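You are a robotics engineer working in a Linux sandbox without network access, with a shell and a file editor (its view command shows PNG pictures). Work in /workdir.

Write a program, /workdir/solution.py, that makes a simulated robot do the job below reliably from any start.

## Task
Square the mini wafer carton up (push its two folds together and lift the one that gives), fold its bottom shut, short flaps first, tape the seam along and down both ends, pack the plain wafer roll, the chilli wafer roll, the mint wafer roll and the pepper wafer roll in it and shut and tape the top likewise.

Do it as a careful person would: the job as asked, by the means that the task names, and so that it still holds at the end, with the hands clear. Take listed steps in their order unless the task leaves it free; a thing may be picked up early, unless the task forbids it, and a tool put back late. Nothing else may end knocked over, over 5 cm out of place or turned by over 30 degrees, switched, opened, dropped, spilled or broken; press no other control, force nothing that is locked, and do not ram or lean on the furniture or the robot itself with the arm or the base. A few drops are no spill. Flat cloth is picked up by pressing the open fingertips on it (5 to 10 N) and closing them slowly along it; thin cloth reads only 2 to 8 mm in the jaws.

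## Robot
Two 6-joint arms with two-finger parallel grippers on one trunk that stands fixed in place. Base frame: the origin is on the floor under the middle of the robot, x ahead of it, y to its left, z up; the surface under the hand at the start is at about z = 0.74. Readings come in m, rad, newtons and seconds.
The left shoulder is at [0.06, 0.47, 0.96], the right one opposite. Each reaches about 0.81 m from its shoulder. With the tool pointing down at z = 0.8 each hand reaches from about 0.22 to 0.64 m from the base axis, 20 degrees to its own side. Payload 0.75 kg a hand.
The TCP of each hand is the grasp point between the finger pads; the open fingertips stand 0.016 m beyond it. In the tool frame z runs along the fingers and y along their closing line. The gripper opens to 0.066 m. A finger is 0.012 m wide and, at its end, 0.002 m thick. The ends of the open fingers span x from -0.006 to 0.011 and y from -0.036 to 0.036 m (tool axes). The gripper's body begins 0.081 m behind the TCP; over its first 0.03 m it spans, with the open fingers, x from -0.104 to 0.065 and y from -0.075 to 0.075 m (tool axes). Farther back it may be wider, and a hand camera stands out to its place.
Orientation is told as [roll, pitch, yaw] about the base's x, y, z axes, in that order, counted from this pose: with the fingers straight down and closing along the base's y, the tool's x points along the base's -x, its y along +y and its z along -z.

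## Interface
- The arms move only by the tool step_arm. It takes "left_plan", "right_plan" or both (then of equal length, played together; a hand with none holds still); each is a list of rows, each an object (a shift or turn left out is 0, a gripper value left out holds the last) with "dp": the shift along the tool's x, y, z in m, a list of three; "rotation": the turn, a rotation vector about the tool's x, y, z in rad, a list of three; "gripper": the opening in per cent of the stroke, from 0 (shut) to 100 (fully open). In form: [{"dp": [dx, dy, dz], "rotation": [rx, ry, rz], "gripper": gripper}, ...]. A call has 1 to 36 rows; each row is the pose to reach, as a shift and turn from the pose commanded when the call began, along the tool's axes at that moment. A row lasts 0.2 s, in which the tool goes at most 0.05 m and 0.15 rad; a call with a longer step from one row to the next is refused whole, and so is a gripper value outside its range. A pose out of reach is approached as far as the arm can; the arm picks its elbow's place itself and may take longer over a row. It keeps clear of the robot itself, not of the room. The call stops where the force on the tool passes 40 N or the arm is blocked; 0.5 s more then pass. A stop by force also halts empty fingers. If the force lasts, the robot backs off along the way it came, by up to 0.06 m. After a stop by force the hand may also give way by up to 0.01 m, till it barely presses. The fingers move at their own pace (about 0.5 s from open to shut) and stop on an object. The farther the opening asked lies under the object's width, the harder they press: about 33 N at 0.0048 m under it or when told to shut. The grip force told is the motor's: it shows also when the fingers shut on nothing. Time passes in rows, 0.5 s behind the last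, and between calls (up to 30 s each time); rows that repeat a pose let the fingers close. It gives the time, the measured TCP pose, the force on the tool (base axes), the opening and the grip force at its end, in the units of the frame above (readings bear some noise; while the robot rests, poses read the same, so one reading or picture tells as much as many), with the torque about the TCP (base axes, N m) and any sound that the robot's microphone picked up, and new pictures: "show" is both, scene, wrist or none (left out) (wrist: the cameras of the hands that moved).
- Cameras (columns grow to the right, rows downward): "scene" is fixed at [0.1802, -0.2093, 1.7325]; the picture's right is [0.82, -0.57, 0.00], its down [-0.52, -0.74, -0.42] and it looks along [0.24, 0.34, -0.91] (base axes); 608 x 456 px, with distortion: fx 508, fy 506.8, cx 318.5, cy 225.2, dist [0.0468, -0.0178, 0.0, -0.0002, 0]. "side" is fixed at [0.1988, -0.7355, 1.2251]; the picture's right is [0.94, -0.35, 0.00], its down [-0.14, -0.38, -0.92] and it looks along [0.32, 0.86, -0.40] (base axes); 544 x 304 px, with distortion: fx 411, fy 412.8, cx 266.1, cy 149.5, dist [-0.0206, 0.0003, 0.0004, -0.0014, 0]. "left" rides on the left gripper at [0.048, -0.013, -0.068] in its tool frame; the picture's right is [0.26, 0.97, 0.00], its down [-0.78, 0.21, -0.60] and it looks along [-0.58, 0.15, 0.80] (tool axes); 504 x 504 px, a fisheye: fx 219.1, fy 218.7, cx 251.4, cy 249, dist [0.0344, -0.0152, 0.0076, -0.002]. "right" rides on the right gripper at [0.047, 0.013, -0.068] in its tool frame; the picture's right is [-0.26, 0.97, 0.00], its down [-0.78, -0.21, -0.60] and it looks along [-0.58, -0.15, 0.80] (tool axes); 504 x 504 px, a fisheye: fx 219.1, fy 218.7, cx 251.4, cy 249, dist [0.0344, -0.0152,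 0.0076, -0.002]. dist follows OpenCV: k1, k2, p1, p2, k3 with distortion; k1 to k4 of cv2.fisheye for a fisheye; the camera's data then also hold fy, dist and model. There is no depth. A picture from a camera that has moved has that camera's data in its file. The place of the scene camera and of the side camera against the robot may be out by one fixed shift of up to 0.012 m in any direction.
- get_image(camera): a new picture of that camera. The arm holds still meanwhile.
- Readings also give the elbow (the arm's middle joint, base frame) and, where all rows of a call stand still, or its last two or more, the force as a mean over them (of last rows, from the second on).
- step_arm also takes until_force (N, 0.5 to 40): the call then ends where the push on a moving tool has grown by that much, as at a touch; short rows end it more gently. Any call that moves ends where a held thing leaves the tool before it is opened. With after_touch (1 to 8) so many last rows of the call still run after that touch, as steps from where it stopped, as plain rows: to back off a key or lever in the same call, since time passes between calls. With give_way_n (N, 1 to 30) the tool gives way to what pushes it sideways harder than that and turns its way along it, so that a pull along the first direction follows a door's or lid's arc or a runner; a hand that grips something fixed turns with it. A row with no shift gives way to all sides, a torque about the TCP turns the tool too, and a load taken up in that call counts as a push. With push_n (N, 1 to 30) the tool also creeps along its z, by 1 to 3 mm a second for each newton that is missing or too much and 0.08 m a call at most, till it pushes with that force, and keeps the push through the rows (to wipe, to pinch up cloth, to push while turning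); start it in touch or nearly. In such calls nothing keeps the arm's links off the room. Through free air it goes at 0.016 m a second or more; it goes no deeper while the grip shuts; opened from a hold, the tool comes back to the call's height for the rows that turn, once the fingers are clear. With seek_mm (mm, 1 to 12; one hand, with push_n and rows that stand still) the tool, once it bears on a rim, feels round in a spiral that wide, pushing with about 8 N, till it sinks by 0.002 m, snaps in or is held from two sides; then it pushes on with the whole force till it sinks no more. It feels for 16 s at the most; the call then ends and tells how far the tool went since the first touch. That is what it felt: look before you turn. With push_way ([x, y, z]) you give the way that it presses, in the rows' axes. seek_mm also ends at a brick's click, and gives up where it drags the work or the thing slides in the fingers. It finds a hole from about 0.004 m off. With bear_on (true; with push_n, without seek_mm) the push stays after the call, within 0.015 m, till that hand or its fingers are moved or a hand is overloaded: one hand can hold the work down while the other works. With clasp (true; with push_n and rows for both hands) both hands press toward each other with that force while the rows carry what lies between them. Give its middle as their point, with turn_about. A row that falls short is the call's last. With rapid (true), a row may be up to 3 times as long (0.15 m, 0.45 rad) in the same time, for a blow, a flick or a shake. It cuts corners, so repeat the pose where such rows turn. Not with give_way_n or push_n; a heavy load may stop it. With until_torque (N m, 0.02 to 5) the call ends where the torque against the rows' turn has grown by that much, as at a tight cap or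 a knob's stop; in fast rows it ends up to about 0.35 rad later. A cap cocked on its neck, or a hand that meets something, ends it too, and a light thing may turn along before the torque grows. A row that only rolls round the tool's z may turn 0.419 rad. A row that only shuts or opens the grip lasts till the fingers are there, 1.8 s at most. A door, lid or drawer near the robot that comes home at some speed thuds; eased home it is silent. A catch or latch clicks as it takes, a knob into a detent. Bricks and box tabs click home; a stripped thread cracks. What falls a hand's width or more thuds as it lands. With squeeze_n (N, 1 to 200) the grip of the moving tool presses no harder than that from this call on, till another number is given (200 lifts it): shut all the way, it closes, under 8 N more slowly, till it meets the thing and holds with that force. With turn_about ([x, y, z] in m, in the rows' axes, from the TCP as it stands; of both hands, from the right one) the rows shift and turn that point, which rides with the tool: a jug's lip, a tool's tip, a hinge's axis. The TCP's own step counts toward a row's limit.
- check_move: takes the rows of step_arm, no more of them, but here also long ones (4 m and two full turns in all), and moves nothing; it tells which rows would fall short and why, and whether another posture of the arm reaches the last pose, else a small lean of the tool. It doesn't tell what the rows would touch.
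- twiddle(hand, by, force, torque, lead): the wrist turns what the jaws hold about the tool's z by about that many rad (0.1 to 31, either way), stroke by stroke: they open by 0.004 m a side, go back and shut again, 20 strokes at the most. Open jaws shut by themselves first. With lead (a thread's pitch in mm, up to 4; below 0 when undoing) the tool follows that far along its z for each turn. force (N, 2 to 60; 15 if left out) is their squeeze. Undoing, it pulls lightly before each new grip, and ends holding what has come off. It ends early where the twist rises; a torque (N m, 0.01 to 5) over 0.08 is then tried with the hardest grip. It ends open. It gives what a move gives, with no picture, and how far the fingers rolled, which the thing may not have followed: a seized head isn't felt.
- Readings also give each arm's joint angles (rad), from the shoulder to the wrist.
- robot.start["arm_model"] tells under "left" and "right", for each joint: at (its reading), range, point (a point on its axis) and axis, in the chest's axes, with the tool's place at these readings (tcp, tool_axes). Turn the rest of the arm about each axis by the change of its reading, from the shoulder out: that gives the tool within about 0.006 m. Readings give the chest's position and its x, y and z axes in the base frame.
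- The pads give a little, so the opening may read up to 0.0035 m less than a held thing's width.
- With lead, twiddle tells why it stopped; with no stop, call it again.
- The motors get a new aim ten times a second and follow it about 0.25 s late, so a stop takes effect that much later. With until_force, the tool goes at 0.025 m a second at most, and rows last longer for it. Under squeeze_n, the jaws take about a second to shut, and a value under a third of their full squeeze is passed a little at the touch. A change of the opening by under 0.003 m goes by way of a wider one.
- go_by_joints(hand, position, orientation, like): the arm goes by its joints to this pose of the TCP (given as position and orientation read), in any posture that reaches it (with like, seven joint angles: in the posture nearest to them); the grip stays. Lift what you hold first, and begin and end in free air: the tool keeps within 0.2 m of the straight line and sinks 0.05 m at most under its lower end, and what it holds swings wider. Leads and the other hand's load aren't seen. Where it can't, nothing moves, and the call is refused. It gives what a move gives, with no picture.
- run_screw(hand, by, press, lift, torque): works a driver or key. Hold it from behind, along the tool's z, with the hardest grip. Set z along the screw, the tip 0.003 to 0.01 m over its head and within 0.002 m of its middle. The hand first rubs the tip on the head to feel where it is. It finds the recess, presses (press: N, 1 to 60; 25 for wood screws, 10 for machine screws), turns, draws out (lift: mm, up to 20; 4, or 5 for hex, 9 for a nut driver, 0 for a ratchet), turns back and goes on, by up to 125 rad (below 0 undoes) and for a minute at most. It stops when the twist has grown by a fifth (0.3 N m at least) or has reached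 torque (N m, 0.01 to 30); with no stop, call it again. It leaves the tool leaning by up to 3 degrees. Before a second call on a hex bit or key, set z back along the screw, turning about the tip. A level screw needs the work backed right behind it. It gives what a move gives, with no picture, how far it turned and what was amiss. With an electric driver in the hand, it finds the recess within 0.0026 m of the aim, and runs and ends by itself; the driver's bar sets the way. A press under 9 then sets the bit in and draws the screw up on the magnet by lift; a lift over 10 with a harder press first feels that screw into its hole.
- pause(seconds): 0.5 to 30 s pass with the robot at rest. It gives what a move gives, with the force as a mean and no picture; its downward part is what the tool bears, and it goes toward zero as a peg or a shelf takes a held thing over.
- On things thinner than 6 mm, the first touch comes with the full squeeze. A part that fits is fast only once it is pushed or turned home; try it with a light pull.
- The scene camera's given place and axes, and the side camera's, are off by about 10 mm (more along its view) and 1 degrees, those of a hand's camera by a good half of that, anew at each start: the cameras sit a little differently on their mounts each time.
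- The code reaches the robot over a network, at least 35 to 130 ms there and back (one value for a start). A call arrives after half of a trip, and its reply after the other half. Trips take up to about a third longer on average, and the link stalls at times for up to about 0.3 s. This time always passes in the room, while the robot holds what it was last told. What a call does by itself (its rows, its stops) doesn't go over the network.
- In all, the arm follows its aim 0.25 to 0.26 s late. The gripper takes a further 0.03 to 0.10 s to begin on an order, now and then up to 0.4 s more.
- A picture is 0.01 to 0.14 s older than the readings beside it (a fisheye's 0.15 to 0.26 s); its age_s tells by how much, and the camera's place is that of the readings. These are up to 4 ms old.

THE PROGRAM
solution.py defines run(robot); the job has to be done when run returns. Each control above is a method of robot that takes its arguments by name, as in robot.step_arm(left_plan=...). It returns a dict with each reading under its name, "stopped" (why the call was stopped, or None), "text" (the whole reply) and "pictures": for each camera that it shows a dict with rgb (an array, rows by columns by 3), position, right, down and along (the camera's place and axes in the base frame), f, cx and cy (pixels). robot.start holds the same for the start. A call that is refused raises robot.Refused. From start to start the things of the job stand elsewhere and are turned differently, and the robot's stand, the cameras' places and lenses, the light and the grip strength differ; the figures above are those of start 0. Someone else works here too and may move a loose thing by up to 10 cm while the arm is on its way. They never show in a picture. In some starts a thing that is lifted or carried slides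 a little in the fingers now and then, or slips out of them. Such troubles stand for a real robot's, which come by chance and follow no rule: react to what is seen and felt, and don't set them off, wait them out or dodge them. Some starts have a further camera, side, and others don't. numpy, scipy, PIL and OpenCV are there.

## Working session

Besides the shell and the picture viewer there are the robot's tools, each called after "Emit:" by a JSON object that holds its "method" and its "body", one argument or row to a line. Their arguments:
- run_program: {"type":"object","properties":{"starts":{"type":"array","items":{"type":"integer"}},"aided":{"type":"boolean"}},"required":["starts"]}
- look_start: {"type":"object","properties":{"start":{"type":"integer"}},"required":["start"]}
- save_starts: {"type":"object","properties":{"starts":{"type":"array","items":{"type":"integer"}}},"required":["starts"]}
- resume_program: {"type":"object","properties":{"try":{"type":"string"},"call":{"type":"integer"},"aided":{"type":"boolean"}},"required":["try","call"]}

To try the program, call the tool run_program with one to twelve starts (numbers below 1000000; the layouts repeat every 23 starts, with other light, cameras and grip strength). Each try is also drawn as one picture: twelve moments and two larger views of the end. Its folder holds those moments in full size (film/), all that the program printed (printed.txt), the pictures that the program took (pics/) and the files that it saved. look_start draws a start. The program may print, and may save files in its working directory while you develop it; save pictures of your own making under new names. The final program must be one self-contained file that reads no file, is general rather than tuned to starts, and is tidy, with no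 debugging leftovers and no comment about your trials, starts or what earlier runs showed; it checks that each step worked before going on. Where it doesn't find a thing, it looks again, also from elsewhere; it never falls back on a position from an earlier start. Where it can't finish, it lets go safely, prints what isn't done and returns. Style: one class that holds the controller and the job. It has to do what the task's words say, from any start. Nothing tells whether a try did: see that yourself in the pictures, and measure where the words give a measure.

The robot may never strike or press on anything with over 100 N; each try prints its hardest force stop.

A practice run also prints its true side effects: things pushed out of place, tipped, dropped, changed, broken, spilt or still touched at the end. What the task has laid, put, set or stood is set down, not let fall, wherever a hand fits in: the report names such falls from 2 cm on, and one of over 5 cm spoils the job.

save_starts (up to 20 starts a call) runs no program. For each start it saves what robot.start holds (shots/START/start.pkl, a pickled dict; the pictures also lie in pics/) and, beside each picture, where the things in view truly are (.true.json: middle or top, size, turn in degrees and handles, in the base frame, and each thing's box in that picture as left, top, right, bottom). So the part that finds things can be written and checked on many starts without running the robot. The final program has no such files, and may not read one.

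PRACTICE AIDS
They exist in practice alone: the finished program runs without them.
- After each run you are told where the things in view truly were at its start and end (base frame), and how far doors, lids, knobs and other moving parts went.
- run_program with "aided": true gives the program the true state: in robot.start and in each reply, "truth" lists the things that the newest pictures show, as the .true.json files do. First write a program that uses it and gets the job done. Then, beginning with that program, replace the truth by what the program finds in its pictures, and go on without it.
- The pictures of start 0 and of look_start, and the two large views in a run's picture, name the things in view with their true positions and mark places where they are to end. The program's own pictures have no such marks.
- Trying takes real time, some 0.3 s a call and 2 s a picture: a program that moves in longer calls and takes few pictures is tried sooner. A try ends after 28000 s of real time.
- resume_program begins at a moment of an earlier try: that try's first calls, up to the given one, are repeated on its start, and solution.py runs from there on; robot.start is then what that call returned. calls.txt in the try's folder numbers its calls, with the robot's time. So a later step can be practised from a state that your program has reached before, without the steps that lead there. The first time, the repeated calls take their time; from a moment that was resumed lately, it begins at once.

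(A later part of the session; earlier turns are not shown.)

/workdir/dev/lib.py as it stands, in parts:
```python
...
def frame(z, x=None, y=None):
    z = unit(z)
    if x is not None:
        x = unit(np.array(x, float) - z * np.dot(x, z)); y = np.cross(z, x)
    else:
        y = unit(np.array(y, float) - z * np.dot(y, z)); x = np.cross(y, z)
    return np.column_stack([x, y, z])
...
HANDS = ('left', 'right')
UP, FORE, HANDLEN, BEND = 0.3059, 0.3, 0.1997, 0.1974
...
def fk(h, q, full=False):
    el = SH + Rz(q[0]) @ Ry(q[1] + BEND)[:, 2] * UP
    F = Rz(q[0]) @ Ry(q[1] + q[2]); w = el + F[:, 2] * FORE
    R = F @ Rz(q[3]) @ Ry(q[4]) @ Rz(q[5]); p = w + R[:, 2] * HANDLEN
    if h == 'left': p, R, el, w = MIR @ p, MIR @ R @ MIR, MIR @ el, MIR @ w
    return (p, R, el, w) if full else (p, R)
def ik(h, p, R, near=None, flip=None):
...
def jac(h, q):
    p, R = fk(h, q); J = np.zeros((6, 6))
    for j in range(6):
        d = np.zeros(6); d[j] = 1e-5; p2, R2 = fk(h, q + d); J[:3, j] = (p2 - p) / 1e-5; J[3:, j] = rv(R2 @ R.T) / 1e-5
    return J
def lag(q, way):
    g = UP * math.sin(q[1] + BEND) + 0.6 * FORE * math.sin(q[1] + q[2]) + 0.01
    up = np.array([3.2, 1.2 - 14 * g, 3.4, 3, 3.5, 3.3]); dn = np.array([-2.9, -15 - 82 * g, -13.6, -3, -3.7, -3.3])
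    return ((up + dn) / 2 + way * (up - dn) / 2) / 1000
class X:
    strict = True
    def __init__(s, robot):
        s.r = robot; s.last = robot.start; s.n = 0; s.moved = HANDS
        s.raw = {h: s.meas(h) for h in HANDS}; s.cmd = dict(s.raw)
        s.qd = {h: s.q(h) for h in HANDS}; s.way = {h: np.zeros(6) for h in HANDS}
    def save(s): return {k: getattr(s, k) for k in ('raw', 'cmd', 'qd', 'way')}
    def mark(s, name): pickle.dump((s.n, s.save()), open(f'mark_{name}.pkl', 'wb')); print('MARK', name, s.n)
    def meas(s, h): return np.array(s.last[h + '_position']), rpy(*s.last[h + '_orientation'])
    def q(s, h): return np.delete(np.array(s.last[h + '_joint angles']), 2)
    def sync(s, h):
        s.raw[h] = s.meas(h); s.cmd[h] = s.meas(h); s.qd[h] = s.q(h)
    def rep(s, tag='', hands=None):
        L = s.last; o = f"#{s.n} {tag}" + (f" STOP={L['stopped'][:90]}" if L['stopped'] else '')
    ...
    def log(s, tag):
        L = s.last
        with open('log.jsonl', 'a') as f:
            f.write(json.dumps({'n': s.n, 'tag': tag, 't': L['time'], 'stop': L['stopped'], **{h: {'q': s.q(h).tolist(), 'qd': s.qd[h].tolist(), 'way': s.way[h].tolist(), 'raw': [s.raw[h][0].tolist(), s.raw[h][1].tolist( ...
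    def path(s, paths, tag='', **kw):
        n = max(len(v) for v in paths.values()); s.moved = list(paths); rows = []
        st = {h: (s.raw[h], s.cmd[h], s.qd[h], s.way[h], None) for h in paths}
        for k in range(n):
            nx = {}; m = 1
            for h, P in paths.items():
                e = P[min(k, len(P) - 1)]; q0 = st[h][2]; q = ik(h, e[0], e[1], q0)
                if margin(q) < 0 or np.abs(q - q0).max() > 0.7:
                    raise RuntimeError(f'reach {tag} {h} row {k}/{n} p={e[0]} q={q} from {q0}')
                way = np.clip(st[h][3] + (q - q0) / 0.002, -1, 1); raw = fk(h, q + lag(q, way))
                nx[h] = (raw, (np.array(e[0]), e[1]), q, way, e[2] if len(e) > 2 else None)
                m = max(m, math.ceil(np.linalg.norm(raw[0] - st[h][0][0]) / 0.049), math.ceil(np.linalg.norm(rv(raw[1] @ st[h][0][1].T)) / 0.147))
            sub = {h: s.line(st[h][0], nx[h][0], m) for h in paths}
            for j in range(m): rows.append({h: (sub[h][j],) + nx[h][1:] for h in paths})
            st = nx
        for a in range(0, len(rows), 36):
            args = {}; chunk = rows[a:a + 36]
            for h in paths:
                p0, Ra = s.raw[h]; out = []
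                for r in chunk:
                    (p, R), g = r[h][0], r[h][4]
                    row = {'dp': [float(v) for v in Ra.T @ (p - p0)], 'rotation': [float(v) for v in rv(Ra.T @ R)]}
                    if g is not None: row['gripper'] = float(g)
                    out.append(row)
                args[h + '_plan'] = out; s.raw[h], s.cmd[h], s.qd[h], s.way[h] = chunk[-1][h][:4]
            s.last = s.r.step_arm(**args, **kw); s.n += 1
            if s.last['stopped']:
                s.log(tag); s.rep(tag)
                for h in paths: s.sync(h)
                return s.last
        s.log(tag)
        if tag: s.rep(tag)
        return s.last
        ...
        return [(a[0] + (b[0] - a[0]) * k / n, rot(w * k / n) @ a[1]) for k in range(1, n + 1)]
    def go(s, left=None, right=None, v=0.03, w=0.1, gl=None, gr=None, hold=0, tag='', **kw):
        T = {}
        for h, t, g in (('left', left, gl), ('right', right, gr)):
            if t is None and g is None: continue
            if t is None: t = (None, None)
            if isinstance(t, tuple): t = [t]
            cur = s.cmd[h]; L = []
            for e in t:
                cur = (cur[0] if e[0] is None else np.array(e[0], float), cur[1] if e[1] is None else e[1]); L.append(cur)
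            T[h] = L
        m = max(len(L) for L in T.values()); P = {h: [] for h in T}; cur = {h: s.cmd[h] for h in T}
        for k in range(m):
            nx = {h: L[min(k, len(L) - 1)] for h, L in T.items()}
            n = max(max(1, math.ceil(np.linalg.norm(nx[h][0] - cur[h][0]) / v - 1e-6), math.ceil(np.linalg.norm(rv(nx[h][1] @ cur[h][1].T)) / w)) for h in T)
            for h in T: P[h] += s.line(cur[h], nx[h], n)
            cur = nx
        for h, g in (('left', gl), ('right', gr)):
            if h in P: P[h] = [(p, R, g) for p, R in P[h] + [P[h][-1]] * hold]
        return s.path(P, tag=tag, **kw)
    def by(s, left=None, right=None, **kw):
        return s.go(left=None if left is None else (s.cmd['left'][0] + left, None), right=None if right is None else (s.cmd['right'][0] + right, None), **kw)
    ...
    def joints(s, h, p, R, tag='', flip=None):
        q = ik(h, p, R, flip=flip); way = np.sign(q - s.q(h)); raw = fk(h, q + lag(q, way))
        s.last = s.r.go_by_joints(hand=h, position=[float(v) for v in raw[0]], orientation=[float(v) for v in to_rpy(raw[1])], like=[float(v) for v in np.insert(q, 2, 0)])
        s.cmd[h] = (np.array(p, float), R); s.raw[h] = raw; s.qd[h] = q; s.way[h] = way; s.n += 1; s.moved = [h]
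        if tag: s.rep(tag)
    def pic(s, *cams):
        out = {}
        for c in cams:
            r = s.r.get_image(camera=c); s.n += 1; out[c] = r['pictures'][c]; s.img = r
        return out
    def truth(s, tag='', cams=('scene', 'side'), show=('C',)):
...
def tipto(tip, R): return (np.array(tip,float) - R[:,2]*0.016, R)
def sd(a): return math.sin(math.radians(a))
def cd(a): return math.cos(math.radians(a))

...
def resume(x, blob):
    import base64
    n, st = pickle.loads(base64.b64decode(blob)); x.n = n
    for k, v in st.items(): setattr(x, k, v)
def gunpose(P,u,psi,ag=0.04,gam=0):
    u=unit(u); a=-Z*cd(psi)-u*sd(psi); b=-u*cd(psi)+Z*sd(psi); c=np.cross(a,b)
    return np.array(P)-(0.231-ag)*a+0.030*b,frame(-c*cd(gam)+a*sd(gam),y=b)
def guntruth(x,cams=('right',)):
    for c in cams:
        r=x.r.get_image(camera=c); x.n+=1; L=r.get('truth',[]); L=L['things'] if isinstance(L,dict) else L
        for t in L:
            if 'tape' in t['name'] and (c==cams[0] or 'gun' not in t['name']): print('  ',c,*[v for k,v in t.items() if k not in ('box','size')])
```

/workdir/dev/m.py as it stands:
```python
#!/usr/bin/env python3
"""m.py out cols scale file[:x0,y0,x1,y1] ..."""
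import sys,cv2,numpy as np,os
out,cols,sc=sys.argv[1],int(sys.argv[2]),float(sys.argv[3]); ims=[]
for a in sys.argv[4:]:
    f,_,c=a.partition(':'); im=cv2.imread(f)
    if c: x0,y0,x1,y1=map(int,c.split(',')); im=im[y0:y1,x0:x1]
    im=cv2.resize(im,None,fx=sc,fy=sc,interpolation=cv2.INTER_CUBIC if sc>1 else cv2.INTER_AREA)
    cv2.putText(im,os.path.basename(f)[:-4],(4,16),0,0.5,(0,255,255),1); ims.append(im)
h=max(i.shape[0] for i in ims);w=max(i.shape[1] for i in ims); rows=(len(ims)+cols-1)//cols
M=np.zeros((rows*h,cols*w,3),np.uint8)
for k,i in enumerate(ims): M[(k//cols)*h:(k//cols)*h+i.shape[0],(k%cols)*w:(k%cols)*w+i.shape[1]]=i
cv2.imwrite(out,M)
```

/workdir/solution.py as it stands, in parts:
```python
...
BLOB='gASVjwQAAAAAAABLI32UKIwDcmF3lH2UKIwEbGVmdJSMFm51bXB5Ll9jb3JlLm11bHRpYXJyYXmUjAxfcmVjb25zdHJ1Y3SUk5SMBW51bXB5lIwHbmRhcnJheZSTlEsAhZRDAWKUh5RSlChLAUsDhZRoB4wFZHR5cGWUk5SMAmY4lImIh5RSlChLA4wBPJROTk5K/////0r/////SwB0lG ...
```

View /workdir/tmp/a.png

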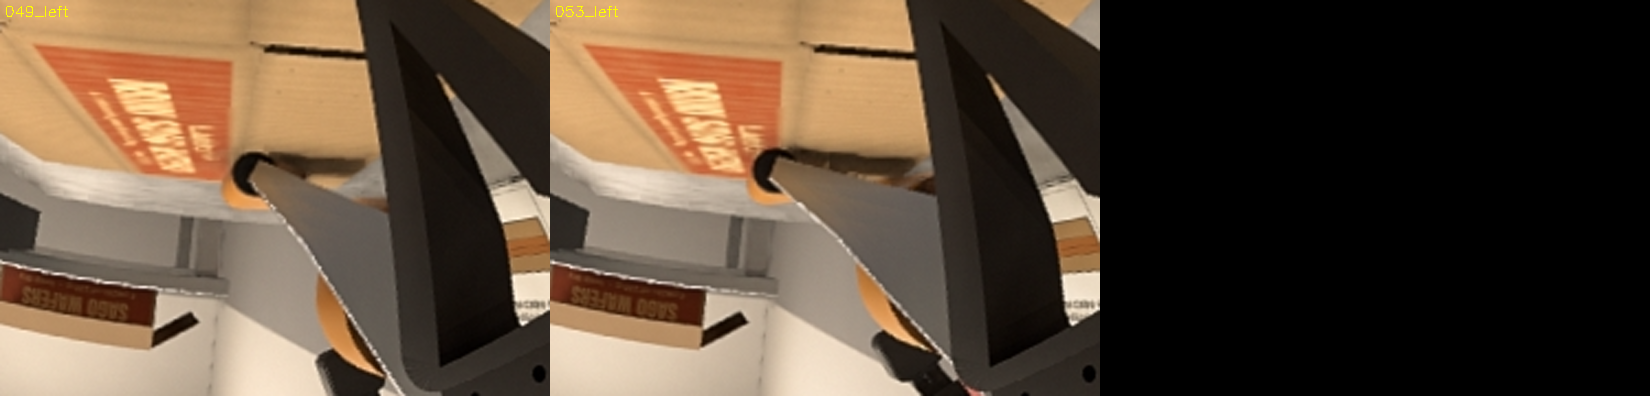

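```bash
cd /workdir && cat > dev/mk.py <<'E'
#!/usr/bin/env python3
"""mk.py exp.py [run call]"""
import sys,json,pickle,base64,glob,subprocess,numpy as np
sys.path.insert(0,'/workdir/dev')
from lib import fk,HANDS
src=open('/workdir/dev/lib.py').read()+open(sys.argv[1]).read()
if len(sys.argv)>2:
    run=glob.glob(f'/workdir/runs/{int(sys.argv[2]):03d}_*')[0]; L=[json.loads(l) for l in open(run+'/log.jsonl')]
    n=int(sys.argv[3]); e=[e for e in L if e['n']<=n][-1]
    st={'raw':{h:(np.array(e[h]['raw'][0]),np.array(e[h]['raw'][1])) for h in HANDS},'cmd':{h:fk(h,np.array(e[h]['qd'])) for h in HANDS},'qd':{h:np.array(e[h]['qd']) for h in HANDS},'way':{h:np.array(e[h]['way']) for h in HANDS}}
    src+="\nBLOB='"+base64.b64encode(pickle.dumps((n,st))).decode()+"'\n"; print(run,n,e['n'],e['tag'],e['stop'])
open('/workdir/solution.py','w').write(src); compile(src,'s','exec'); subprocess.run('date')
E
chmod +x dev/mk.py
python3 - <<'E'
s=open('/workdir/dev/lib.py').read()
s=s.replace("""                s.log(tag); s.rep(tag)
                for h in paths: s.sync(h)
""","""                s.rep(tag)
                for h in paths: s.sync(h)
                s.log(tag)
""").replace("s.n += 1; s.moved = [h]\n","s.n += 1; s.moved = [h]; s.log(tag)\n")
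s=s.replace("print('  ',c,*[v for k,v in t.items() if k not in ('box','size')])","print('  ',c,*[v for k,v in t.items() if k not in ('box','size')], 'psi', round(-11.2-math.degrees(math.atan2(t['handles'][0][0]-t['centre'][0],t['handles'][0][2]-t['centre'][2])),1) if 'handles' in t else '')")
open('/workdir/dev/lib.py','w').write(s)
E
cat > dev/e2.py <<'E'
def run(robot):
    x = X(robot); resume(x,BLOB)
    def g(px,z,psi=0): return gunpose([px,-0.08,z],-EX,psi,ag=0.033,gam=31)
    x.go(right=g(0.39,0.748,-34),v=0.006,w=0.03,hold=2,tag='a'); guntruth(x,('left',))
    x.go(right=g(0.37,0.748,-42),v=0.006,w=0.03,hold=2,tag='b'); guntruth(x,('left',))
    x.go(right=g(0.35,0.748,-42),v=0.006,w=0.03,hold=2,tag='c'); guntruth(x,('left',))
    x.go(right=g(0.32,0.755,-10),v=0.006,w=0.03,hold=2,tag='d'); guntruth(x,('left',))
    x.go(right=g(0.30,0.80,0),v=0.006,w=0.03,hold=2,tag='e'); guntruth(x,('left','scene'))
E
dev/mk.py dev/e2.py 16 42
```

```text
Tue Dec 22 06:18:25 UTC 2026
/workdir/runs/016_start15 42 41 x0.41 None
```

Emit:
{"method": "resume_program", "body": {
  "try": "runs/016_start15",
  "call": 42,
  "aided": true
}}

```text
start 15: the program ran to its end; ended at 65 s after 11 calls; force stops 0; side effects: mixed case left is still touched; mixed case left top is still touched; tape gun is still touched; picture: runs/017_start15/film.png
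truly, at the start (base frame, m): mini wafer carton middle [0.365, 0.032, 0.742], turned -90.0 degrees; plain wafer roll middle [0.25, 0.27, 0.765], turned -88.0 degrees; mini wafer carton inside top [0.33, 0.032, 0.816], turned -90.0 degrees; chilli wafer roll middle [0.336, 0.262, 0.765], turned -93.0 degrees; mint wafer roll middle [0.422, 0.27, 0.765], turned -89.0 degrees; pepper wafer roll middle [0.508, 0.262, 0.765], turned -92.0 degrees; mini wafer carton front bottom flap middle [0.287, 0.032, 0.742], turned to 0.0 degrees (shut 90.0, open 0.0); mini wafer carton back bottom flap middle [0.287, -0.112, 0.751], turned to 0.0 degrees (shut 90.0, open 0.0); mini wafer carton left bottom flap middle [0.291, 0.08, 0.748], turned to 0.0 degrees (shut 90.0, open 0.0); mini wafer carton back wall middle [0.365, -0.112, 0.751], turned to 178.0 degrees (shut 90.0, open 0.0); mini wafer carton left wall middle [0.365, 0.08, 0.748], turned to 2.0 degrees (shut 90.0, open 0.0); mini wafer carton front top flap middle [0.443, 0.032, 0.742], turned to 0.0 degrees (shut 90.0, open 0.0); mini wafer carton back top flap middle [0.443, -0.112, 0.751], turned to 0.0 degrees (shut 90.0, open 0.0); mini wafer carton left top flap middle [0.439, 0.08, 0.748], turned to 0.0 degrees (shut 90.0, open 0.0)
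truly, at the end (base frame, m): mini wafer carton middle [0.336, 0.072, 0.742], turned -81.0 degrees; plain wafer roll middle [0.25, 0.27, 0.765], turned -88.0 degrees; mini wafer carton inside top [0.302, 0.067, 0.816], turned -81.0 degrees; chilli wafer roll middle [0.336, 0.262, 0.765], turned -93.0 degrees; mint wafer roll middle [0.422, 0.27, 0.765], turned -89.0 degrees; pepper wafer roll middle [0.508, 0.262, 0.765], turned -92.0 degrees; mini wafer carton left wall middle [0.329, 0.119, 0.748], turned to 2.0 degrees (shut 90.0, open 0.0); mini wafer carton left top flap middle [0.402, 0.13, 0.748], turned to 0.2 degrees (shut 90.0, open 0.0); mini wafer carton front top flap middle [0.413, 0.083, 0.742], turned to 0.1 degrees (shut 90.0, open 0.0); red tape gun middle [0.348, -0.084, 0.934], turned -136.0 degrees; mini wafer carton left bottom flap middle [0.256, 0.108, 0.748], turned to 0.0 degrees (shut 90.0, open 0.0); mini wafer carton front bottom flap middle [0.26, 0.06, 0.742], turned to 0.1 degrees (shut 90.0, open 0.0); mini wafer carton back wall middle [0.358, -0.071, 0.751], turned to 178.0 degrees (shut 90.0, open 0.0); mini wafer carton back top flap middle [0.435, -0.06, 0.75], turned to 0.5 degrees (shut 90.0, open 0.0); mini wafer carton back bottom flap middle [0.281, -0.083, 0.75], turned to 0.4 degrees (shut 90.0, open 0.0); carton leaflet middle [0.744, -0.04, 0.873], turned -90.0 degrees
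truly, parts that move: mini wafer carton front bottom flap turns from 90 (shut) to 0 (open) degrees: 0 at the start, 0 to 0.1 on the way, 0.1 at the end; mini wafer carton back bottom flap turns from 90 (shut) to 0 (open) degrees: 0 at the start, 0 to 0.4 on the way, 0.4 at the end; mini wafer carton left bottom flap turns from 90 (shut) to 0 (open) degrees: 0 at the start, 0 to 0 on the way, 0 at the end; mini wafer carton back wall turns from 90 (shut) to 0 (open) degrees: 178 at the start, 178 to 178 on the way, 178 at the end; mini wafer carton left wall turns from 90 (shut) to 0 (open) degrees: 2 at the start, 2 to 2 on the way, 2 at the end; mini wafer carton front top flap turns from 90 (shut) to 0 (open) degrees: 0 at the start, 0 to 0.1 on the way, 0.1 at the end; mini wafer carton back top flap turns from 90 (shut) to 0 (open) degrees: 0 at the start, 0 to 0.7 on the way, 0.5 at the end; mini wafer carton left top flap turns from 90 (shut) to 0 (open) degrees: 0 at the start, 0 to 0.2 on the way, 0.2 at the end
#43 a |r 525,-81,890 e=-1,-1,-5 eR=-1,1,-0 F=7,3,-3 g=23.5/22
   left red tape gun [0.503, -0.087, 0.84] -178.0 90 [0.682, 0.997] [[0.55, -0.085, 0.922]] psi -41.0
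#45 b |r 528,-80,885 e=3,1,10 eR=1,-0,-1 F=-5,-2,7 g=23.0/22
   left red tape gun [0.501, -0.087, 0.837] -178.0 90 [0.684, 0.99] [[0.554, -0.084, 0.915]] psi -45.4
#47 c |r 508,-81,887 e=3,-1,12 eR=1,-1,-1 F=7,2,4 g=22.2/22
   left red tape gun [0.484, -0.087, 0.838] -178.0 90 [0.682, 0.994] [[0.534, -0.085, 0.919]] psi -42.9
#49 d |r 384,-81,942 e=0,-1,-3 eR=-1,1,-0 F=4,2,-2 g=23.0/22
   left red tape gun [0.388, -0.086, 0.887] -174.0 89 [0.722, 1.053] [[0.397, -0.084, 0.982]] psi -16.6
#51 e |r 329,-82,988 e=-1,-2,-10 eR=-1,1,0 F=4,2,-5 g=21.8/22
   left red tape gun [0.348, -0.084, 0.934] -136.0 90 [0.78, 1.088] [[0.332, -0.084, 1.028]] psi -1.5
```

```bash
cd /workdir && P=runs/017_start15/pics; python3 dev/m.py tmp/a.png 3 2.2 $(ls $P/*left.png | grep -v 000_ | tail -6 | sed 's/$/:120,240,370,420/') $(ls $P/*scene.png | tail -1):330,150,580,330
```

```text
(no output)
```

View /workdir/tmp/a.png

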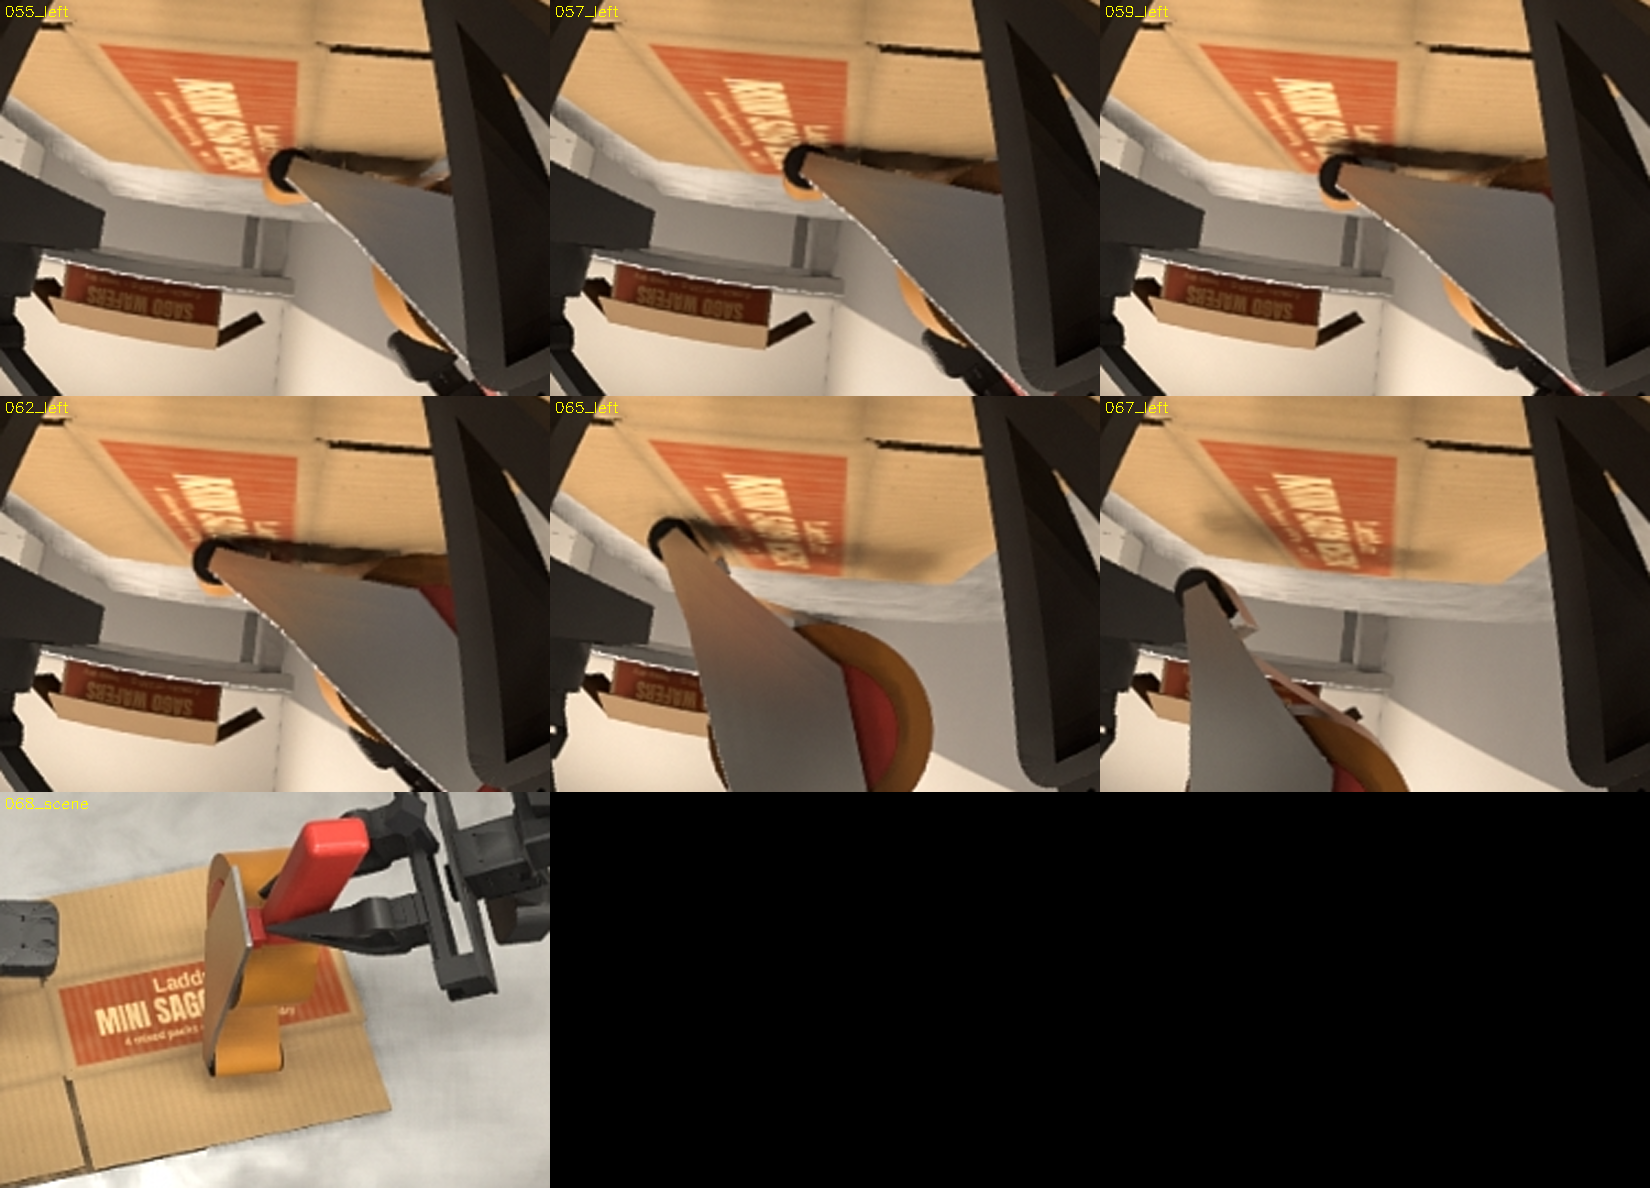

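```bash
cd /workdir && cat > dev/e2.py <<'E'
def run(robot):
    x = X(robot); resume(x,BLOB)
    u=-np.array([cd(9),sd(9),0]); C=np.array([0.329,0.119,0])
    def g(s,z,psi=0): return gunpose(C+u*s+Z*z,u,psi,ag=0.033,gam=31)
    x.by(left=[0,0,0.06]); x.go(left=([0.33,0.31,0.83],None))
    x.go(right=[g(-0.01,0.80)],v=0.03)
    x.go(right=g(-0.01,0.745),v=0.006,hold=2,tag='a')
    x.go(right=g(0.03,0.745),v=0.006,hold=2,tag='b'); guntruth(x,('left',))
    x.go(right=g(0.03,0.75,35),v=0.01,w=0.05,hold=2,tag='c')
    x.go(right=g(0.06,0.75,35),v=0.006,hold=2,tag='d'); guntruth(x,('left',))
    x.go(right=g(0.06,0.745,0),v=0.01,w=0.05,hold=2,tag='e')
    x.go(right=g(0.0,0.745,0),v=0.006,hold=2,tag='f'); guntruth(x,('left',))
    x.go(right=g(0.0,0.80,0),v=0.006,w=0.03,hold=2,tag='e'); guntruth(x,('left','scene'))
E
dev/mk.py dev/e2.py 17 53
```

```text
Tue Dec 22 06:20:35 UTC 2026
/workdir/runs/017_start15 53 51 e None
```

Emit:
{"method": "resume_program", "body": {
  "try": "runs/017_start15",
  "call": 53,
  "aided": true
}}

```text
start 15: the program ran to its end; ended at 92 s after 15 calls; force stops 0; side effects: tape gun is still touched; picture: runs/018_start15/film.png
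truly, at the start (base frame, m): mini wafer carton middle [0.365, 0.032, 0.742], turned -90.0 degrees; plain wafer roll middle [0.25, 0.27, 0.765], turned -88.0 degrees; mini wafer carton inside top [0.33, 0.032, 0.816], turned -90.0 degrees; chilli wafer roll middle [0.336, 0.262, 0.765], turned -93.0 degrees; mint wafer roll middle [0.422, 0.27, 0.765], turned -89.0 degrees; pepper wafer roll middle [0.508, 0.262, 0.765], turned -92.0 degrees; mini wafer carton front bottom flap middle [0.287, 0.032, 0.742], turned to 0.0 degrees (shut 90.0, open 0.0); mini wafer carton back bottom flap middle [0.287, -0.112, 0.751], turned to 0.0 degrees (shut 90.0, open 0.0); mini wafer carton left bottom flap middle [0.291, 0.08, 0.748], turned to 0.0 degrees (shut 90.0, open 0.0); mini wafer carton back wall middle [0.365, -0.112, 0.751], turned to 178.0 degrees (shut 90.0, open 0.0); mini wafer carton left wall middle [0.365, 0.08, 0.748], turned to 2.0 degrees (shut 90.0, open 0.0); mini wafer carton front top flap middle [0.443, 0.032, 0.742], turned to 0.0 degrees (shut 90.0, open 0.0); mini wafer carton back top flap middle [0.443, -0.112, 0.751], turned to 0.0 degrees (shut 90.0, open 0.0); mini wafer carton left top flap middle [0.439, 0.08, 0.748], turned to 0.0 degrees (shut 90.0, open 0.0)
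truly, at the end (base frame, m): mini wafer carton middle [0.336, 0.073, 0.742], turned -81.0 degrees; plain wafer roll middle [0.25, 0.27, 0.765], turned -88.0 degrees; mini wafer carton inside top [0.302, 0.068, 0.816], turned -81.0 degrees; chilli wafer roll middle [0.336, 0.262, 0.765], turned -93.0 degrees; mint wafer roll middle [0.422, 0.27, 0.765], turned -89.0 degrees; pepper wafer roll middle [0.508, 0.262, 0.765], turned -92.0 degrees; red tape gun middle [0.377, 0.121, 0.927], turned -115.0 degrees; mini wafer carton left wall middle [0.329, 0.12, 0.748], turned to 2.0 degrees (shut 90.0, open 0.0); mini wafer carton left top flap middle [0.402, 0.131, 0.748], turned to 0.2 degrees (shut 90.0, open 0.0); mini wafer carton left bottom flap middle [0.256, 0.109, 0.748], turned to 0.3 degrees (shut 90.0, open 0.0); mini wafer carton front top flap middle [0.413, 0.085, 0.742], turned to 0.1 degrees (shut 90.0, open 0.0); mini wafer carton front bottom flap middle [0.259, 0.061, 0.742], turned to 0.0 degrees (shut 90.0, open 0.0); mini wafer carton back wall middle [0.358, -0.07, 0.751], turned to 178.0 degrees (shut 90.0, open 0.0); mini wafer carton back top flap middle [0.434, -0.059, 0.75], turned to 0.5 degrees (shut 90.0, open 0.0); mini wafer carton back bottom flap middle [0.281, -0.082, 0.75], turned to 0.4 degrees (shut 90.0, open 0.0); carton leaflet middle [0.744, -0.04, 0.873], turned -90.0 degrees
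truly, parts that move: mini wafer carton front bottom flap turns from 90 (shut) to 0 (open) degrees: 0 at the start, 0 to 0.1 on the way, 0 at the end; mini wafer carton back bottom flap turns from 90 (shut) to 0 (open) degrees: 0 at the start, 0 to 0.4 on the way, 0.4 at the end; mini wafer carton left bottom flap turns from 90 (shut) to 0 (open) degrees: 0 at the start, 0 to 0.3 on the way, 0.3 at the end; mini wafer carton back wall turns from 90 (shut) to 0 (open) degrees: 178 at the start, 178 to 178 on the way, 178 at the end; mini wafer carton left wall turns from 90 (shut) to 0 (open) degrees: 2 at the start, 2 to 2 on the way, 2 at the end; mini wafer carton front top flap turns from 90 (shut) to 0 (open) degrees: 0 at the start, 0 to 0.1 on the way, 0.1 at the end; mini wafer carton back top flap turns from 90 (shut) to 0 (open) degrees: 0 at the start, 0 to 0.7 on the way, 0.5 at the end; mini wafer carton left top flap turns from 90 (shut) to 0 (open) degrees: 0 at the start, 0 to 0.3 on the way, 0.2 at the end
#57 a |r 369,127,957 e=0,2,14 eR=1,1,-1 F=2,2,9 g=21.8/21
#58 b |r 330,121,957 e=1,2,14 eR=1,-0,-1 F=4,5,5 g=21.8/22
   left red tape gun [0.35, 0.117, 0.904] -66.0 88 [0.749, 1.059] [[0.332, 0.117, 0.997]] psi -0.2
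#60 c |r 211,101,932 e=-0,1,2 eR=0,-1,0 F=2,5,-0 g=21.7/22
#61 d |r 182,96,931 e=0,1,2 eR=-0,-1,0 F=2,5,-0 g=21.7/22
   left red tape gun [0.238, 0.099, 0.904] 3.0 87 [0.744, 1.064] [[0.166, 0.094, 0.967]] psi 37.6
#63 e |r 300,116,956 e=1,2,12 eR=1,0,-1 F=-2,-2,6 g=21.7/22
#64 f |r 355,125,947 e=-4,2,4 eR=0,2,-1 F=-4,-4,3 g=23.5/22
   left red tape gun [0.367, 0.118, 0.895] -139.0 85 [0.732, 1.058] [[0.362, 0.126, 0.99]] psi -8.2
#66 e |r 358,123,980 e=-1,-0,-18 eR=-1,1,-0 F=0,0,-6 g=21.8/22
   left red tape gun [0.377, 0.121, 0.927] -116.0 88 [0.772, 1.083] [[0.361, 0.12, 1.021]] psi -1.5
```

```bash
cd /workdir && P=runs/018_start15/pics; python3 dev/m.py tmp/a.png 3 2.2 $(ls $P/*left.png | grep -v 000_ | tail -4 | sed 's/$/:120,200,370,420/') $(ls $P/*scene.png | tail -1):230,150,480,330
```

```text
(no output)
```

View /workdir/tmp/a.png

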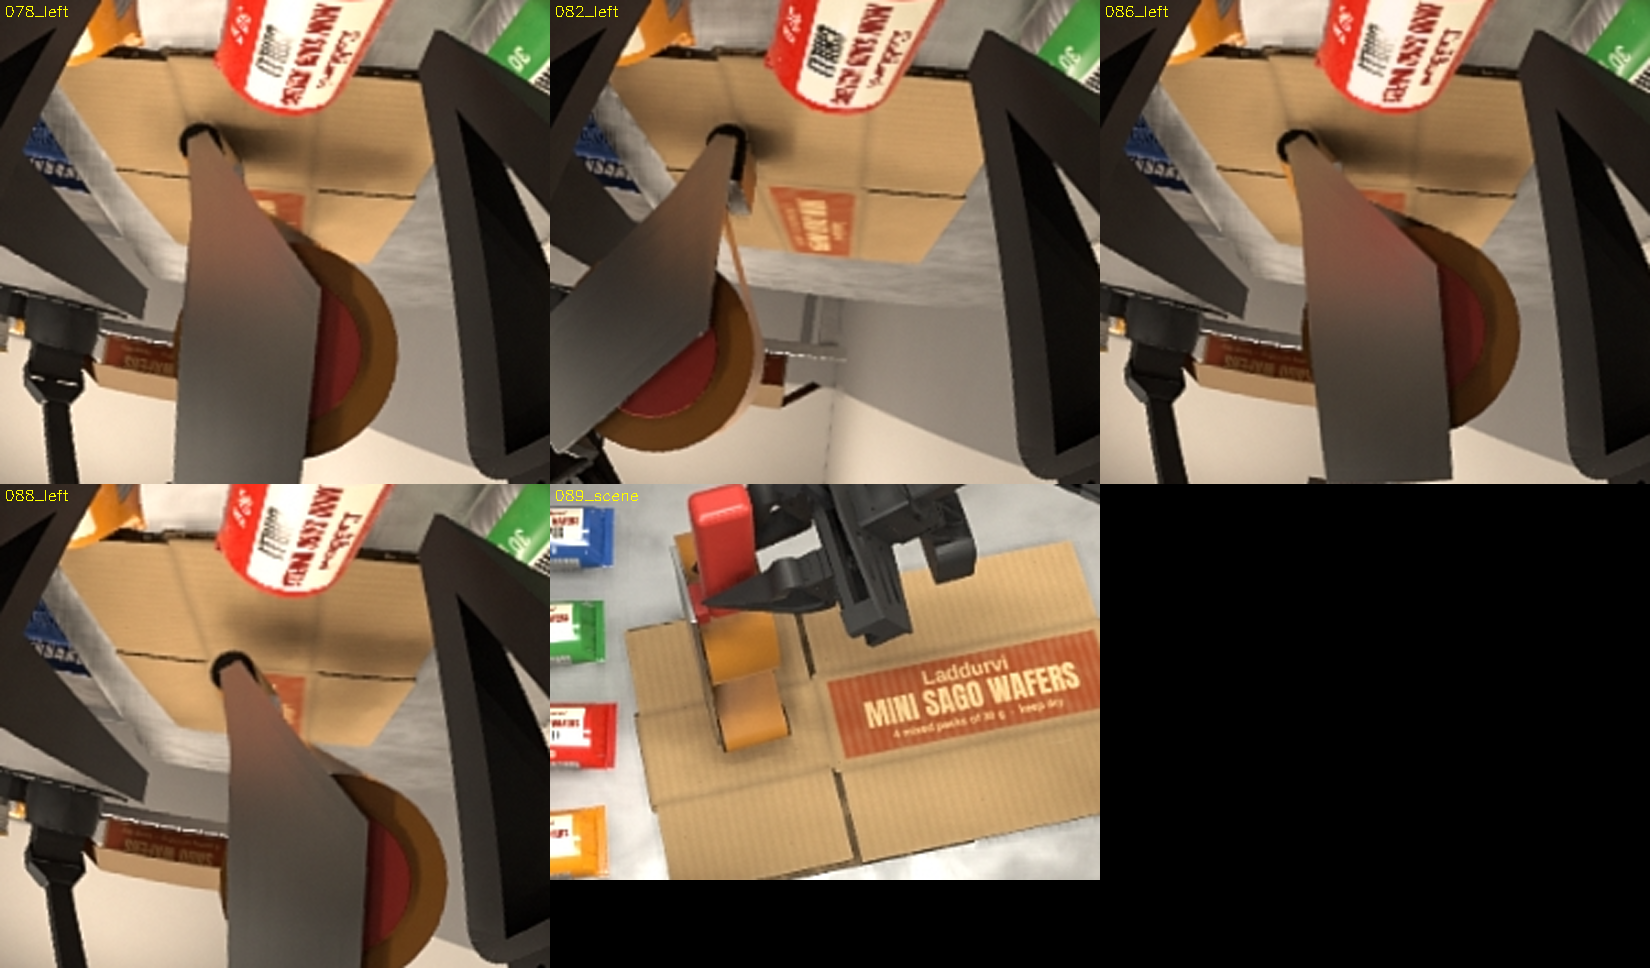

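```bash
cd /workdir && cat > tmp/k.py <<'E'
import sys,glob; sys.path.insert(0,'dev')
from lib import *
D=[];T=[];Q=[];W=[]
for f in sorted(glob.glob('runs/*/log.jsonl')):
    run=int(f[5:8])
    for l in open(f):
        e=json.loads(l)
        if e['stop']: continue
        for h in HANDS:
            if h=='right' and run>=13 and run!=15: continue
            d=e[h]; q=np.array(d['q']); qr=ik(h,d['raw'][0],np.array(d['raw'][1]),q)
            if qr is None: continue
            D.append(qr-q); T.append(-jac(h,q).T@np.r_[d['F'],d['M']]); Q.append(q)
D=np.array(D);T=np.array(T);Q=np.array(Q)
g=UP*np.sin(Q[:,1]+BEND)+0.6*FORE*np.sin(Q[:,1]+Q[:,2]); g2=np.sin(Q[:,1]+Q[:,2])
for j in range(6):
    A=np.c_[D[:,j],np.ones(len(D)),g,g2]; m=np.abs(D[:,j])<0.2
    c=np.linalg.lstsq(A[m],T[m,j],rcond=None)[0]; print(j,c,np.std(A[m]@c-T[m,j]),np.ptp(D[m,j]))
E
python3 tmp/k.py
```

```text
0 [46.3752  0.1138 -0.4309  0.0645] 0.2978146790731843 0.01575754042416805
1 [106.1742   2.1416  13.0787  -4.4285] 1.6421853780511608 0.07697721944263569
2 [159.3685  -0.4175   3.5359  -0.243 ] 0.5054913474608993 0.021972607198982974
3 [ 0.5851 -0.1414 -0.3166  0.264 ] 0.18361488311530563 0.028807229517660904
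4 [93.8356 -0.538   0.1045  0.5981] 0.45458279056101236 0.024665252797117176
5 [ 4.2881 -0.0405 -0.1001  0.0772] 0.03704780782519115 0.039651433363750765
```

```bash
cd /workdir && sed -i "/if h=='right' and run/d" tmp/k.py && cat >> tmp/k.py <<'E'
import matplotlib; matplotlib.use('Agg'); import matplotlib.pyplot as plt
fig,ax=plt.subplots(2,3,figsize=(13,7))
for j in range(6): ax.flat[j].scatter(D[:,j],T[:,j],c=g,s=8); ax.flat[j].grid()
plt.savefig('tmp/a.png')
E
python3 tmp/k.py
```

```text
0 [126.7888  -0.1436  -0.8265   0.4942] 0.5096250504394493 0.017860634099178707
1 [94.1233  3.1298 10.5598 -4.9333] 1.8721330032990373 0.0950906495801912
2 [167.6413  -0.929    4.5306   0.2215] 0.7540391243676917 0.0470620219080653
3 [50.7355 -0.0975 -0.541   0.0966] 0.3720766366854681 0.041855515666652465
4 [69.036  -0.0981 -2.0236  0.7855] 0.7153449461685136 0.024665252797117176
5 [ 9.3178  0.1536 -0.273  -0.1162] 0.07078430744331005 0.046340900463158974Traceback (most recent call last):
  File "/workdir/tmp/k.py", line 18, in <module>
    import matplotlib; matplotlib.use('Agg'); import matplotlib.pyplot as plt
    ^^^^^^^^^^^^^^^^^
ModuleNotFoundError: No module named 'matplotlib'
```

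```bash
cd /workdir && python3 - <<'E'
s=open('/workdir/dev/lib.py').read()
s=s.replace("class X:","KJ=np.array([150,230,220,55,75,10.0])\nclass X:")
s=s.replace("s.qd = {h: s.q(h) for h in HANDS};","s.ff = {h: np.zeros(3) for h in HANDS}; s.qd = {h: s.q(h) for h in HANDS};")
s=s.replace("s.raw[h] = s.meas(h); s.cmd[h] = s.meas(h); s.qd[h] = s.q(h)\n","s.raw[h] = s.meas(h); s.cmd[h] = s.meas(h); s.qd[h] = s.q(h); s.ff[h] = np.zeros(3)\n")
s=s.replace("def path(s, paths, tag='', **kw):\n","def path(s, paths, tag='', fl=None, fr=None, ramp=None, **kw):\n        F0 = dict(s.ff); F1 = {h: F0[h] if f is None else np.array(f, float) for h, f in (('left', fl), ('right', fr))}; s.ff = dict(F1)\n")
s=s.replace("raw = fk(h, q + lag(q, way))\n                nx","f = F0[h] + (F1[h] - F0[h]) * min(1, (k + 1) / (ramp or n)); raw = fk(h, q + lag(q, way) + (jac(h, q)[:3].T @ f / KJ if f.any() else 0))\n                nx")
s=s.replace("        return s.path(P, tag=tag, **kw)\n","        kw.setdefault('ramp', max(1, max(len(v) for v in P.values()) - hold))\n        return s.path(P, tag=tag, **kw)\n")
s=s.replace("gl=None, gr=None, hold=0, tag='', **kw):\n        T = {}","gl=None, gr=None, hold=0, tag='', rows=1, **kw):\n        T = {}").replace("n = max(max(1, math.ceil(np.linalg.norm(nx[h][0] - cur[h][0])","n = max(max(rows, math.ceil(np.linalg.norm(nx[h][0] - cur[h][0])")
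s=s.replace("'way': s.way[h].tolist(),","'way': s.way[h].tolist(), 'ff': s.ff[h].tolist(),")
open('/workdir/dev/lib.py','w').write(s)
s=open('/workdir/dev/mk.py').read()
s=s.replace("st={","st={'ff':{h:np.array(e[h].get('ff',[0,0,0]),float) for h in HANDS},")
open('/workdir/dev/mk.py','w').write(s)
E
cat > dev/e1.py <<'E'
def tool(t): return frame([0,sd(t),-cd(t)], x=[-1,0,0])
def poke(xc,y,t,g,z=0.74):
    s=np.sign(t); t=abs(t); w=g/2+0.002
    return tipto([xc,y-s*w*cd(t),z+w*sd(t)],tool(s*t))
def run(robot):
    x = X(robot)
    xc=0.365; gl,gr=0.003,0.017
    L=lambda y,z=0.74: poke(xc,y,-24,gl,z); Rr=lambda y,z=0.74: poke(xc,y,25,gr,z)
    x.joints('left',*L(0.175,0.85)); x.joints('right',*Rr(-0.255,0.85))
    x.go(left=L(0.172,0.76), right=Rr(-0.252,0.76), gl=gl/0.066*100, gr=gr/0.066*100, hold=1)
    x.go(left=L(0.172,0.737), right=Rr(-0.252,0.737), v=0.006, hold=2, tag='down')
    x.go(left=L(0.150,0.739), right=Rr(-0.230,0.739), v=0.005, hold=2, tag='in')
    x.truth(cams=('side',)); x.pic('right','left')
    for F in (10,18,25):
        x.go(left=(None,None),right=(None,None),fl=[0,-F,0],fr=[0,F,0],rows=4,hold=3,tag=f'F{F}'); x.truth(cams=('side',))
    for k in range(2):
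        x.by(right=[0,0.002,0.012], v=0.004, hold=2, tag='lift'); T=x.truth(cams=('side',))
E
dev/mk.py dev/e1.py
```

```text
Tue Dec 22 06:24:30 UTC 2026
```

Emit:
{"method": "run_program", "body": {
  "starts": [15],
  "aided": true
}}

```text
start 15: the program ran to its end; ended at 20 s after 18 calls; force stops 1, the hardest at 40 N; side effects: mixed case is still touched; mixed case back is still touched; mixed case left is still touched; picture: runs/019_start15/film.png
truly, at the start (base frame, m): mini wafer carton middle [0.365, 0.032, 0.742], turned -90.0 degrees; plain wafer roll middle [0.25, 0.27, 0.765], turned -88.0 degrees; mini wafer carton inside top [0.33, 0.032, 0.816], turned -90.0 degrees; chilli wafer roll middle [0.336, 0.262, 0.765], turned -93.0 degrees; mint wafer roll middle [0.422, 0.27, 0.765], turned -89.0 degrees; pepper wafer roll middle [0.508, 0.262, 0.765], turned -92.0 degrees; mini wafer carton front bottom flap middle [0.287, 0.032, 0.742], turned to 0.0 degrees (shut 90.0, open 0.0); mini wafer carton back bottom flap middle [0.287, -0.112, 0.751], turned to 0.0 degrees (shut 90.0, open 0.0); mini wafer carton left bottom flap middle [0.291, 0.08, 0.748], turned to 0.0 degrees (shut 90.0, open 0.0); mini wafer carton back wall middle [0.365, -0.112, 0.751], turned to 178.0 degrees (shut 90.0, open 0.0); mini wafer carton left wall middle [0.365, 0.08, 0.748], turned to 2.0 degrees (shut 90.0, open 0.0); mini wafer carton front top flap middle [0.443, 0.032, 0.742], turned to 0.0 degrees (shut 90.0, open 0.0); mini wafer carton back top flap middle [0.443, -0.112, 0.751], turned to 0.0 degrees (shut 90.0, open 0.0); mini wafer carton left top flap middle [0.439, 0.08, 0.748], turned to 0.0 degrees (shut 90.0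, open 0.0)
truly, at the end (base frame, m): mini wafer carton middle [0.369, 0.034, 0.751], turned -89.0 degrees; plain wafer roll middle [0.25, 0.27, 0.765], turned -88.0 degrees; mini wafer carton inside top [0.334, 0.039, 0.825], turned -89.0 degrees; chilli wafer roll middle [0.336, 0.262, 0.765], turned -93.0 degrees; mint wafer roll middle [0.422, 0.27, 0.765], turned -89.0 degrees; pepper wafer roll middle [0.508, 0.262, 0.765], turned -92.0 degrees; mini wafer carton left wall middle [0.368, 0.082, 0.754], turned to 2.3 degrees (shut 90.0, open 0.0); mini wafer carton right wall middle [0.373, -0.158, 0.768], turned to 2.3 degrees (shut 90.0, open 0.0); mini wafer carton left bottom flap middle [0.294, 0.08, 0.754], turned to 0.0 degrees (shut 90.0, open 0.0); mini wafer carton left top flap middle [0.441, 0.083, 0.754], turned to 0.0 degrees (shut 90.0, open 0.0); mini wafer carton right top flap middle [0.447, -0.156, 0.768], turned to -0.0 degrees (shut 90.0, open 0.0); mini wafer carton right bottom flap middle [0.299, -0.16, 0.768], turned to -0.0 degrees (shut 90.0, open 0.0); red tape gun middle [0.387, -0.376, 0.769], turned 6.0 degrees; mini wafer carton back wall middle [0.372, -0.11, 0.771], turned to 177.7 degrees (shut 90.0, open 0.0); mini wafer carton front bottom flap middle [0.291, 0.032, 0.751], turned to 0.0 degrees (shut 90.0, open 0.0); mini wafer carton front top flap middle [0.446, 0.035, 0.751], turned to 0.0 degrees (shut 90.0, open 0.0)
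truly, parts that move: mini wafer carton front bottom flap turns from 90 (shut) to 0 (open) degrees: 0 at the start, 0 to 0 on the way, 0 at the end; mini wafer carton back bottom flap turns from 90 (shut) to 0 (open) degrees: 0 at the start, 0 to 0 on the way, 0 at the end; mini wafer carton left bottom flap turns from 90 (shut) to 0 (open) degrees: 0 at the start, 0 to 0 on the way, 0 at the end; mini wafer carton back wall turns from 90 (shut) to 0 (open) degrees: 178 at the start, 177.7 to 178 on the way, 177.7 at the end; mini wafer carton left wall turns from 90 (shut) to 0 (open) degrees: 2 at the start, 2 to 2.3 on the way, 2.3 at the end; mini wafer carton front top flap turns from 90 (shut) to 0 (open) degrees: 0 at the start, 0 to 0 on the way, 0 at the end; mini wafer carton back top flap turns from 90 (shut) to 0 (open) degrees: 0 at the start, 0 to 0 on the way, 0 at the end; mini wafer carton left top flap turns from 90 (shut) to 0 (open) degrees: 0 at the start, 0 to 0 on the way, 0 at the end
#4 down |l 364,181,758 e=-1,-0,5 eR=-0,0,-1 F=-8,10,15 g=3.7/1 |r 365,-266,760 e=0,2,4 eR=0,-0,0 F=-6,-1,11 g=16.8/0
#5 in |l 368,165,758 e=3,5,3 eR=-0,-0,0 F=-7,16,16 g=2.8/0 |r 368,-250,759 e=3,-3,1 eR=-0,-0,-1 F=-5,-7,6 g=16.4/0
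#6  walls r/b/l ?/178/2 bottom f/b/l/r 0/0/0/? top f/b/l/r 0/0/0/? | C [0.365, 0.033, 0.742] yaw -90.0 tilt 0
#9 F10 |l 369,163,758 e=4,4,3 eR=-0,-0,0 F=-5,23,10 g=0.4/0 |r 370,-248,759 e=5,-2,1 eR=-0,-1,-1 F=-4,-17,5 g=14.1/0
#10  walls r/b/l 2/178/2 bottom f/b/l/r 0/?/0/-0 top f/b/l/r 0/?/0/-0 | C [0.365, 0.033, 0.742] yaw -90.0 tilt 0
#11 F18 |l 369,162,758 e=4,3,3 eR=0,0,1 F=-5,29,8 g=0.0/0 |r 370,-248,759 e=5,-2,1 eR=-0,-1,-0 F=-3,-27,6 g=12.3/0
#12  walls r/b/l 2/178/2 bottom f/b/l/r 0/?/0/-0 top f/b/l/r 0/?/0/-0 | C [0.366, 0.033, 0.742] yaw -90.0 tilt 0
#13 F25 STOP=stopped in row 6 (left hand): the force on the tool passed its limit at 40 N (the readings |l 370,162,758 e=5,3,3 eR=0,-0,0 F=-4,38,9 g=0.0/0 |r 373,-251,760 e=8,-4,2 eR=-0,-1,-1 F=-4,-34,5 g=16.4/0
#14  walls r/b/l 2.3/177.7/2.3 bottom f/b/l/r 0/?/0/-0 top f/b/l/r 0/?/0/-0 | C [0.367, 0.032, 0.742] yaw -89.0 tilt 0
#15 lift |r 374,-249,775 e=2,0,4 eR=0,-0,-0 F=-1,-6,-3 g=16.2/0
#16  walls r/b/l 2.3/177.7/2.3 bottom f/b/l/r 0/?/0/-0 top f/b/l/r 0/?/0/-0 | C [0.368, 0.033, 0.747] yaw -89.0 tilt 2
#17 lift |r 378,-247,788 e=5,-0,5 eR=0,-1,0 F=1,-6,-3 g=16.0/0
#18  walls r/b/l 2.3/177.7/2.3 bottom f/b/l/r 0/?/0/-0 top f/b/l/r 0/?/0/-0 | C [0.369, 0.034, 0.751] yaw -89.0 tilt 4
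```

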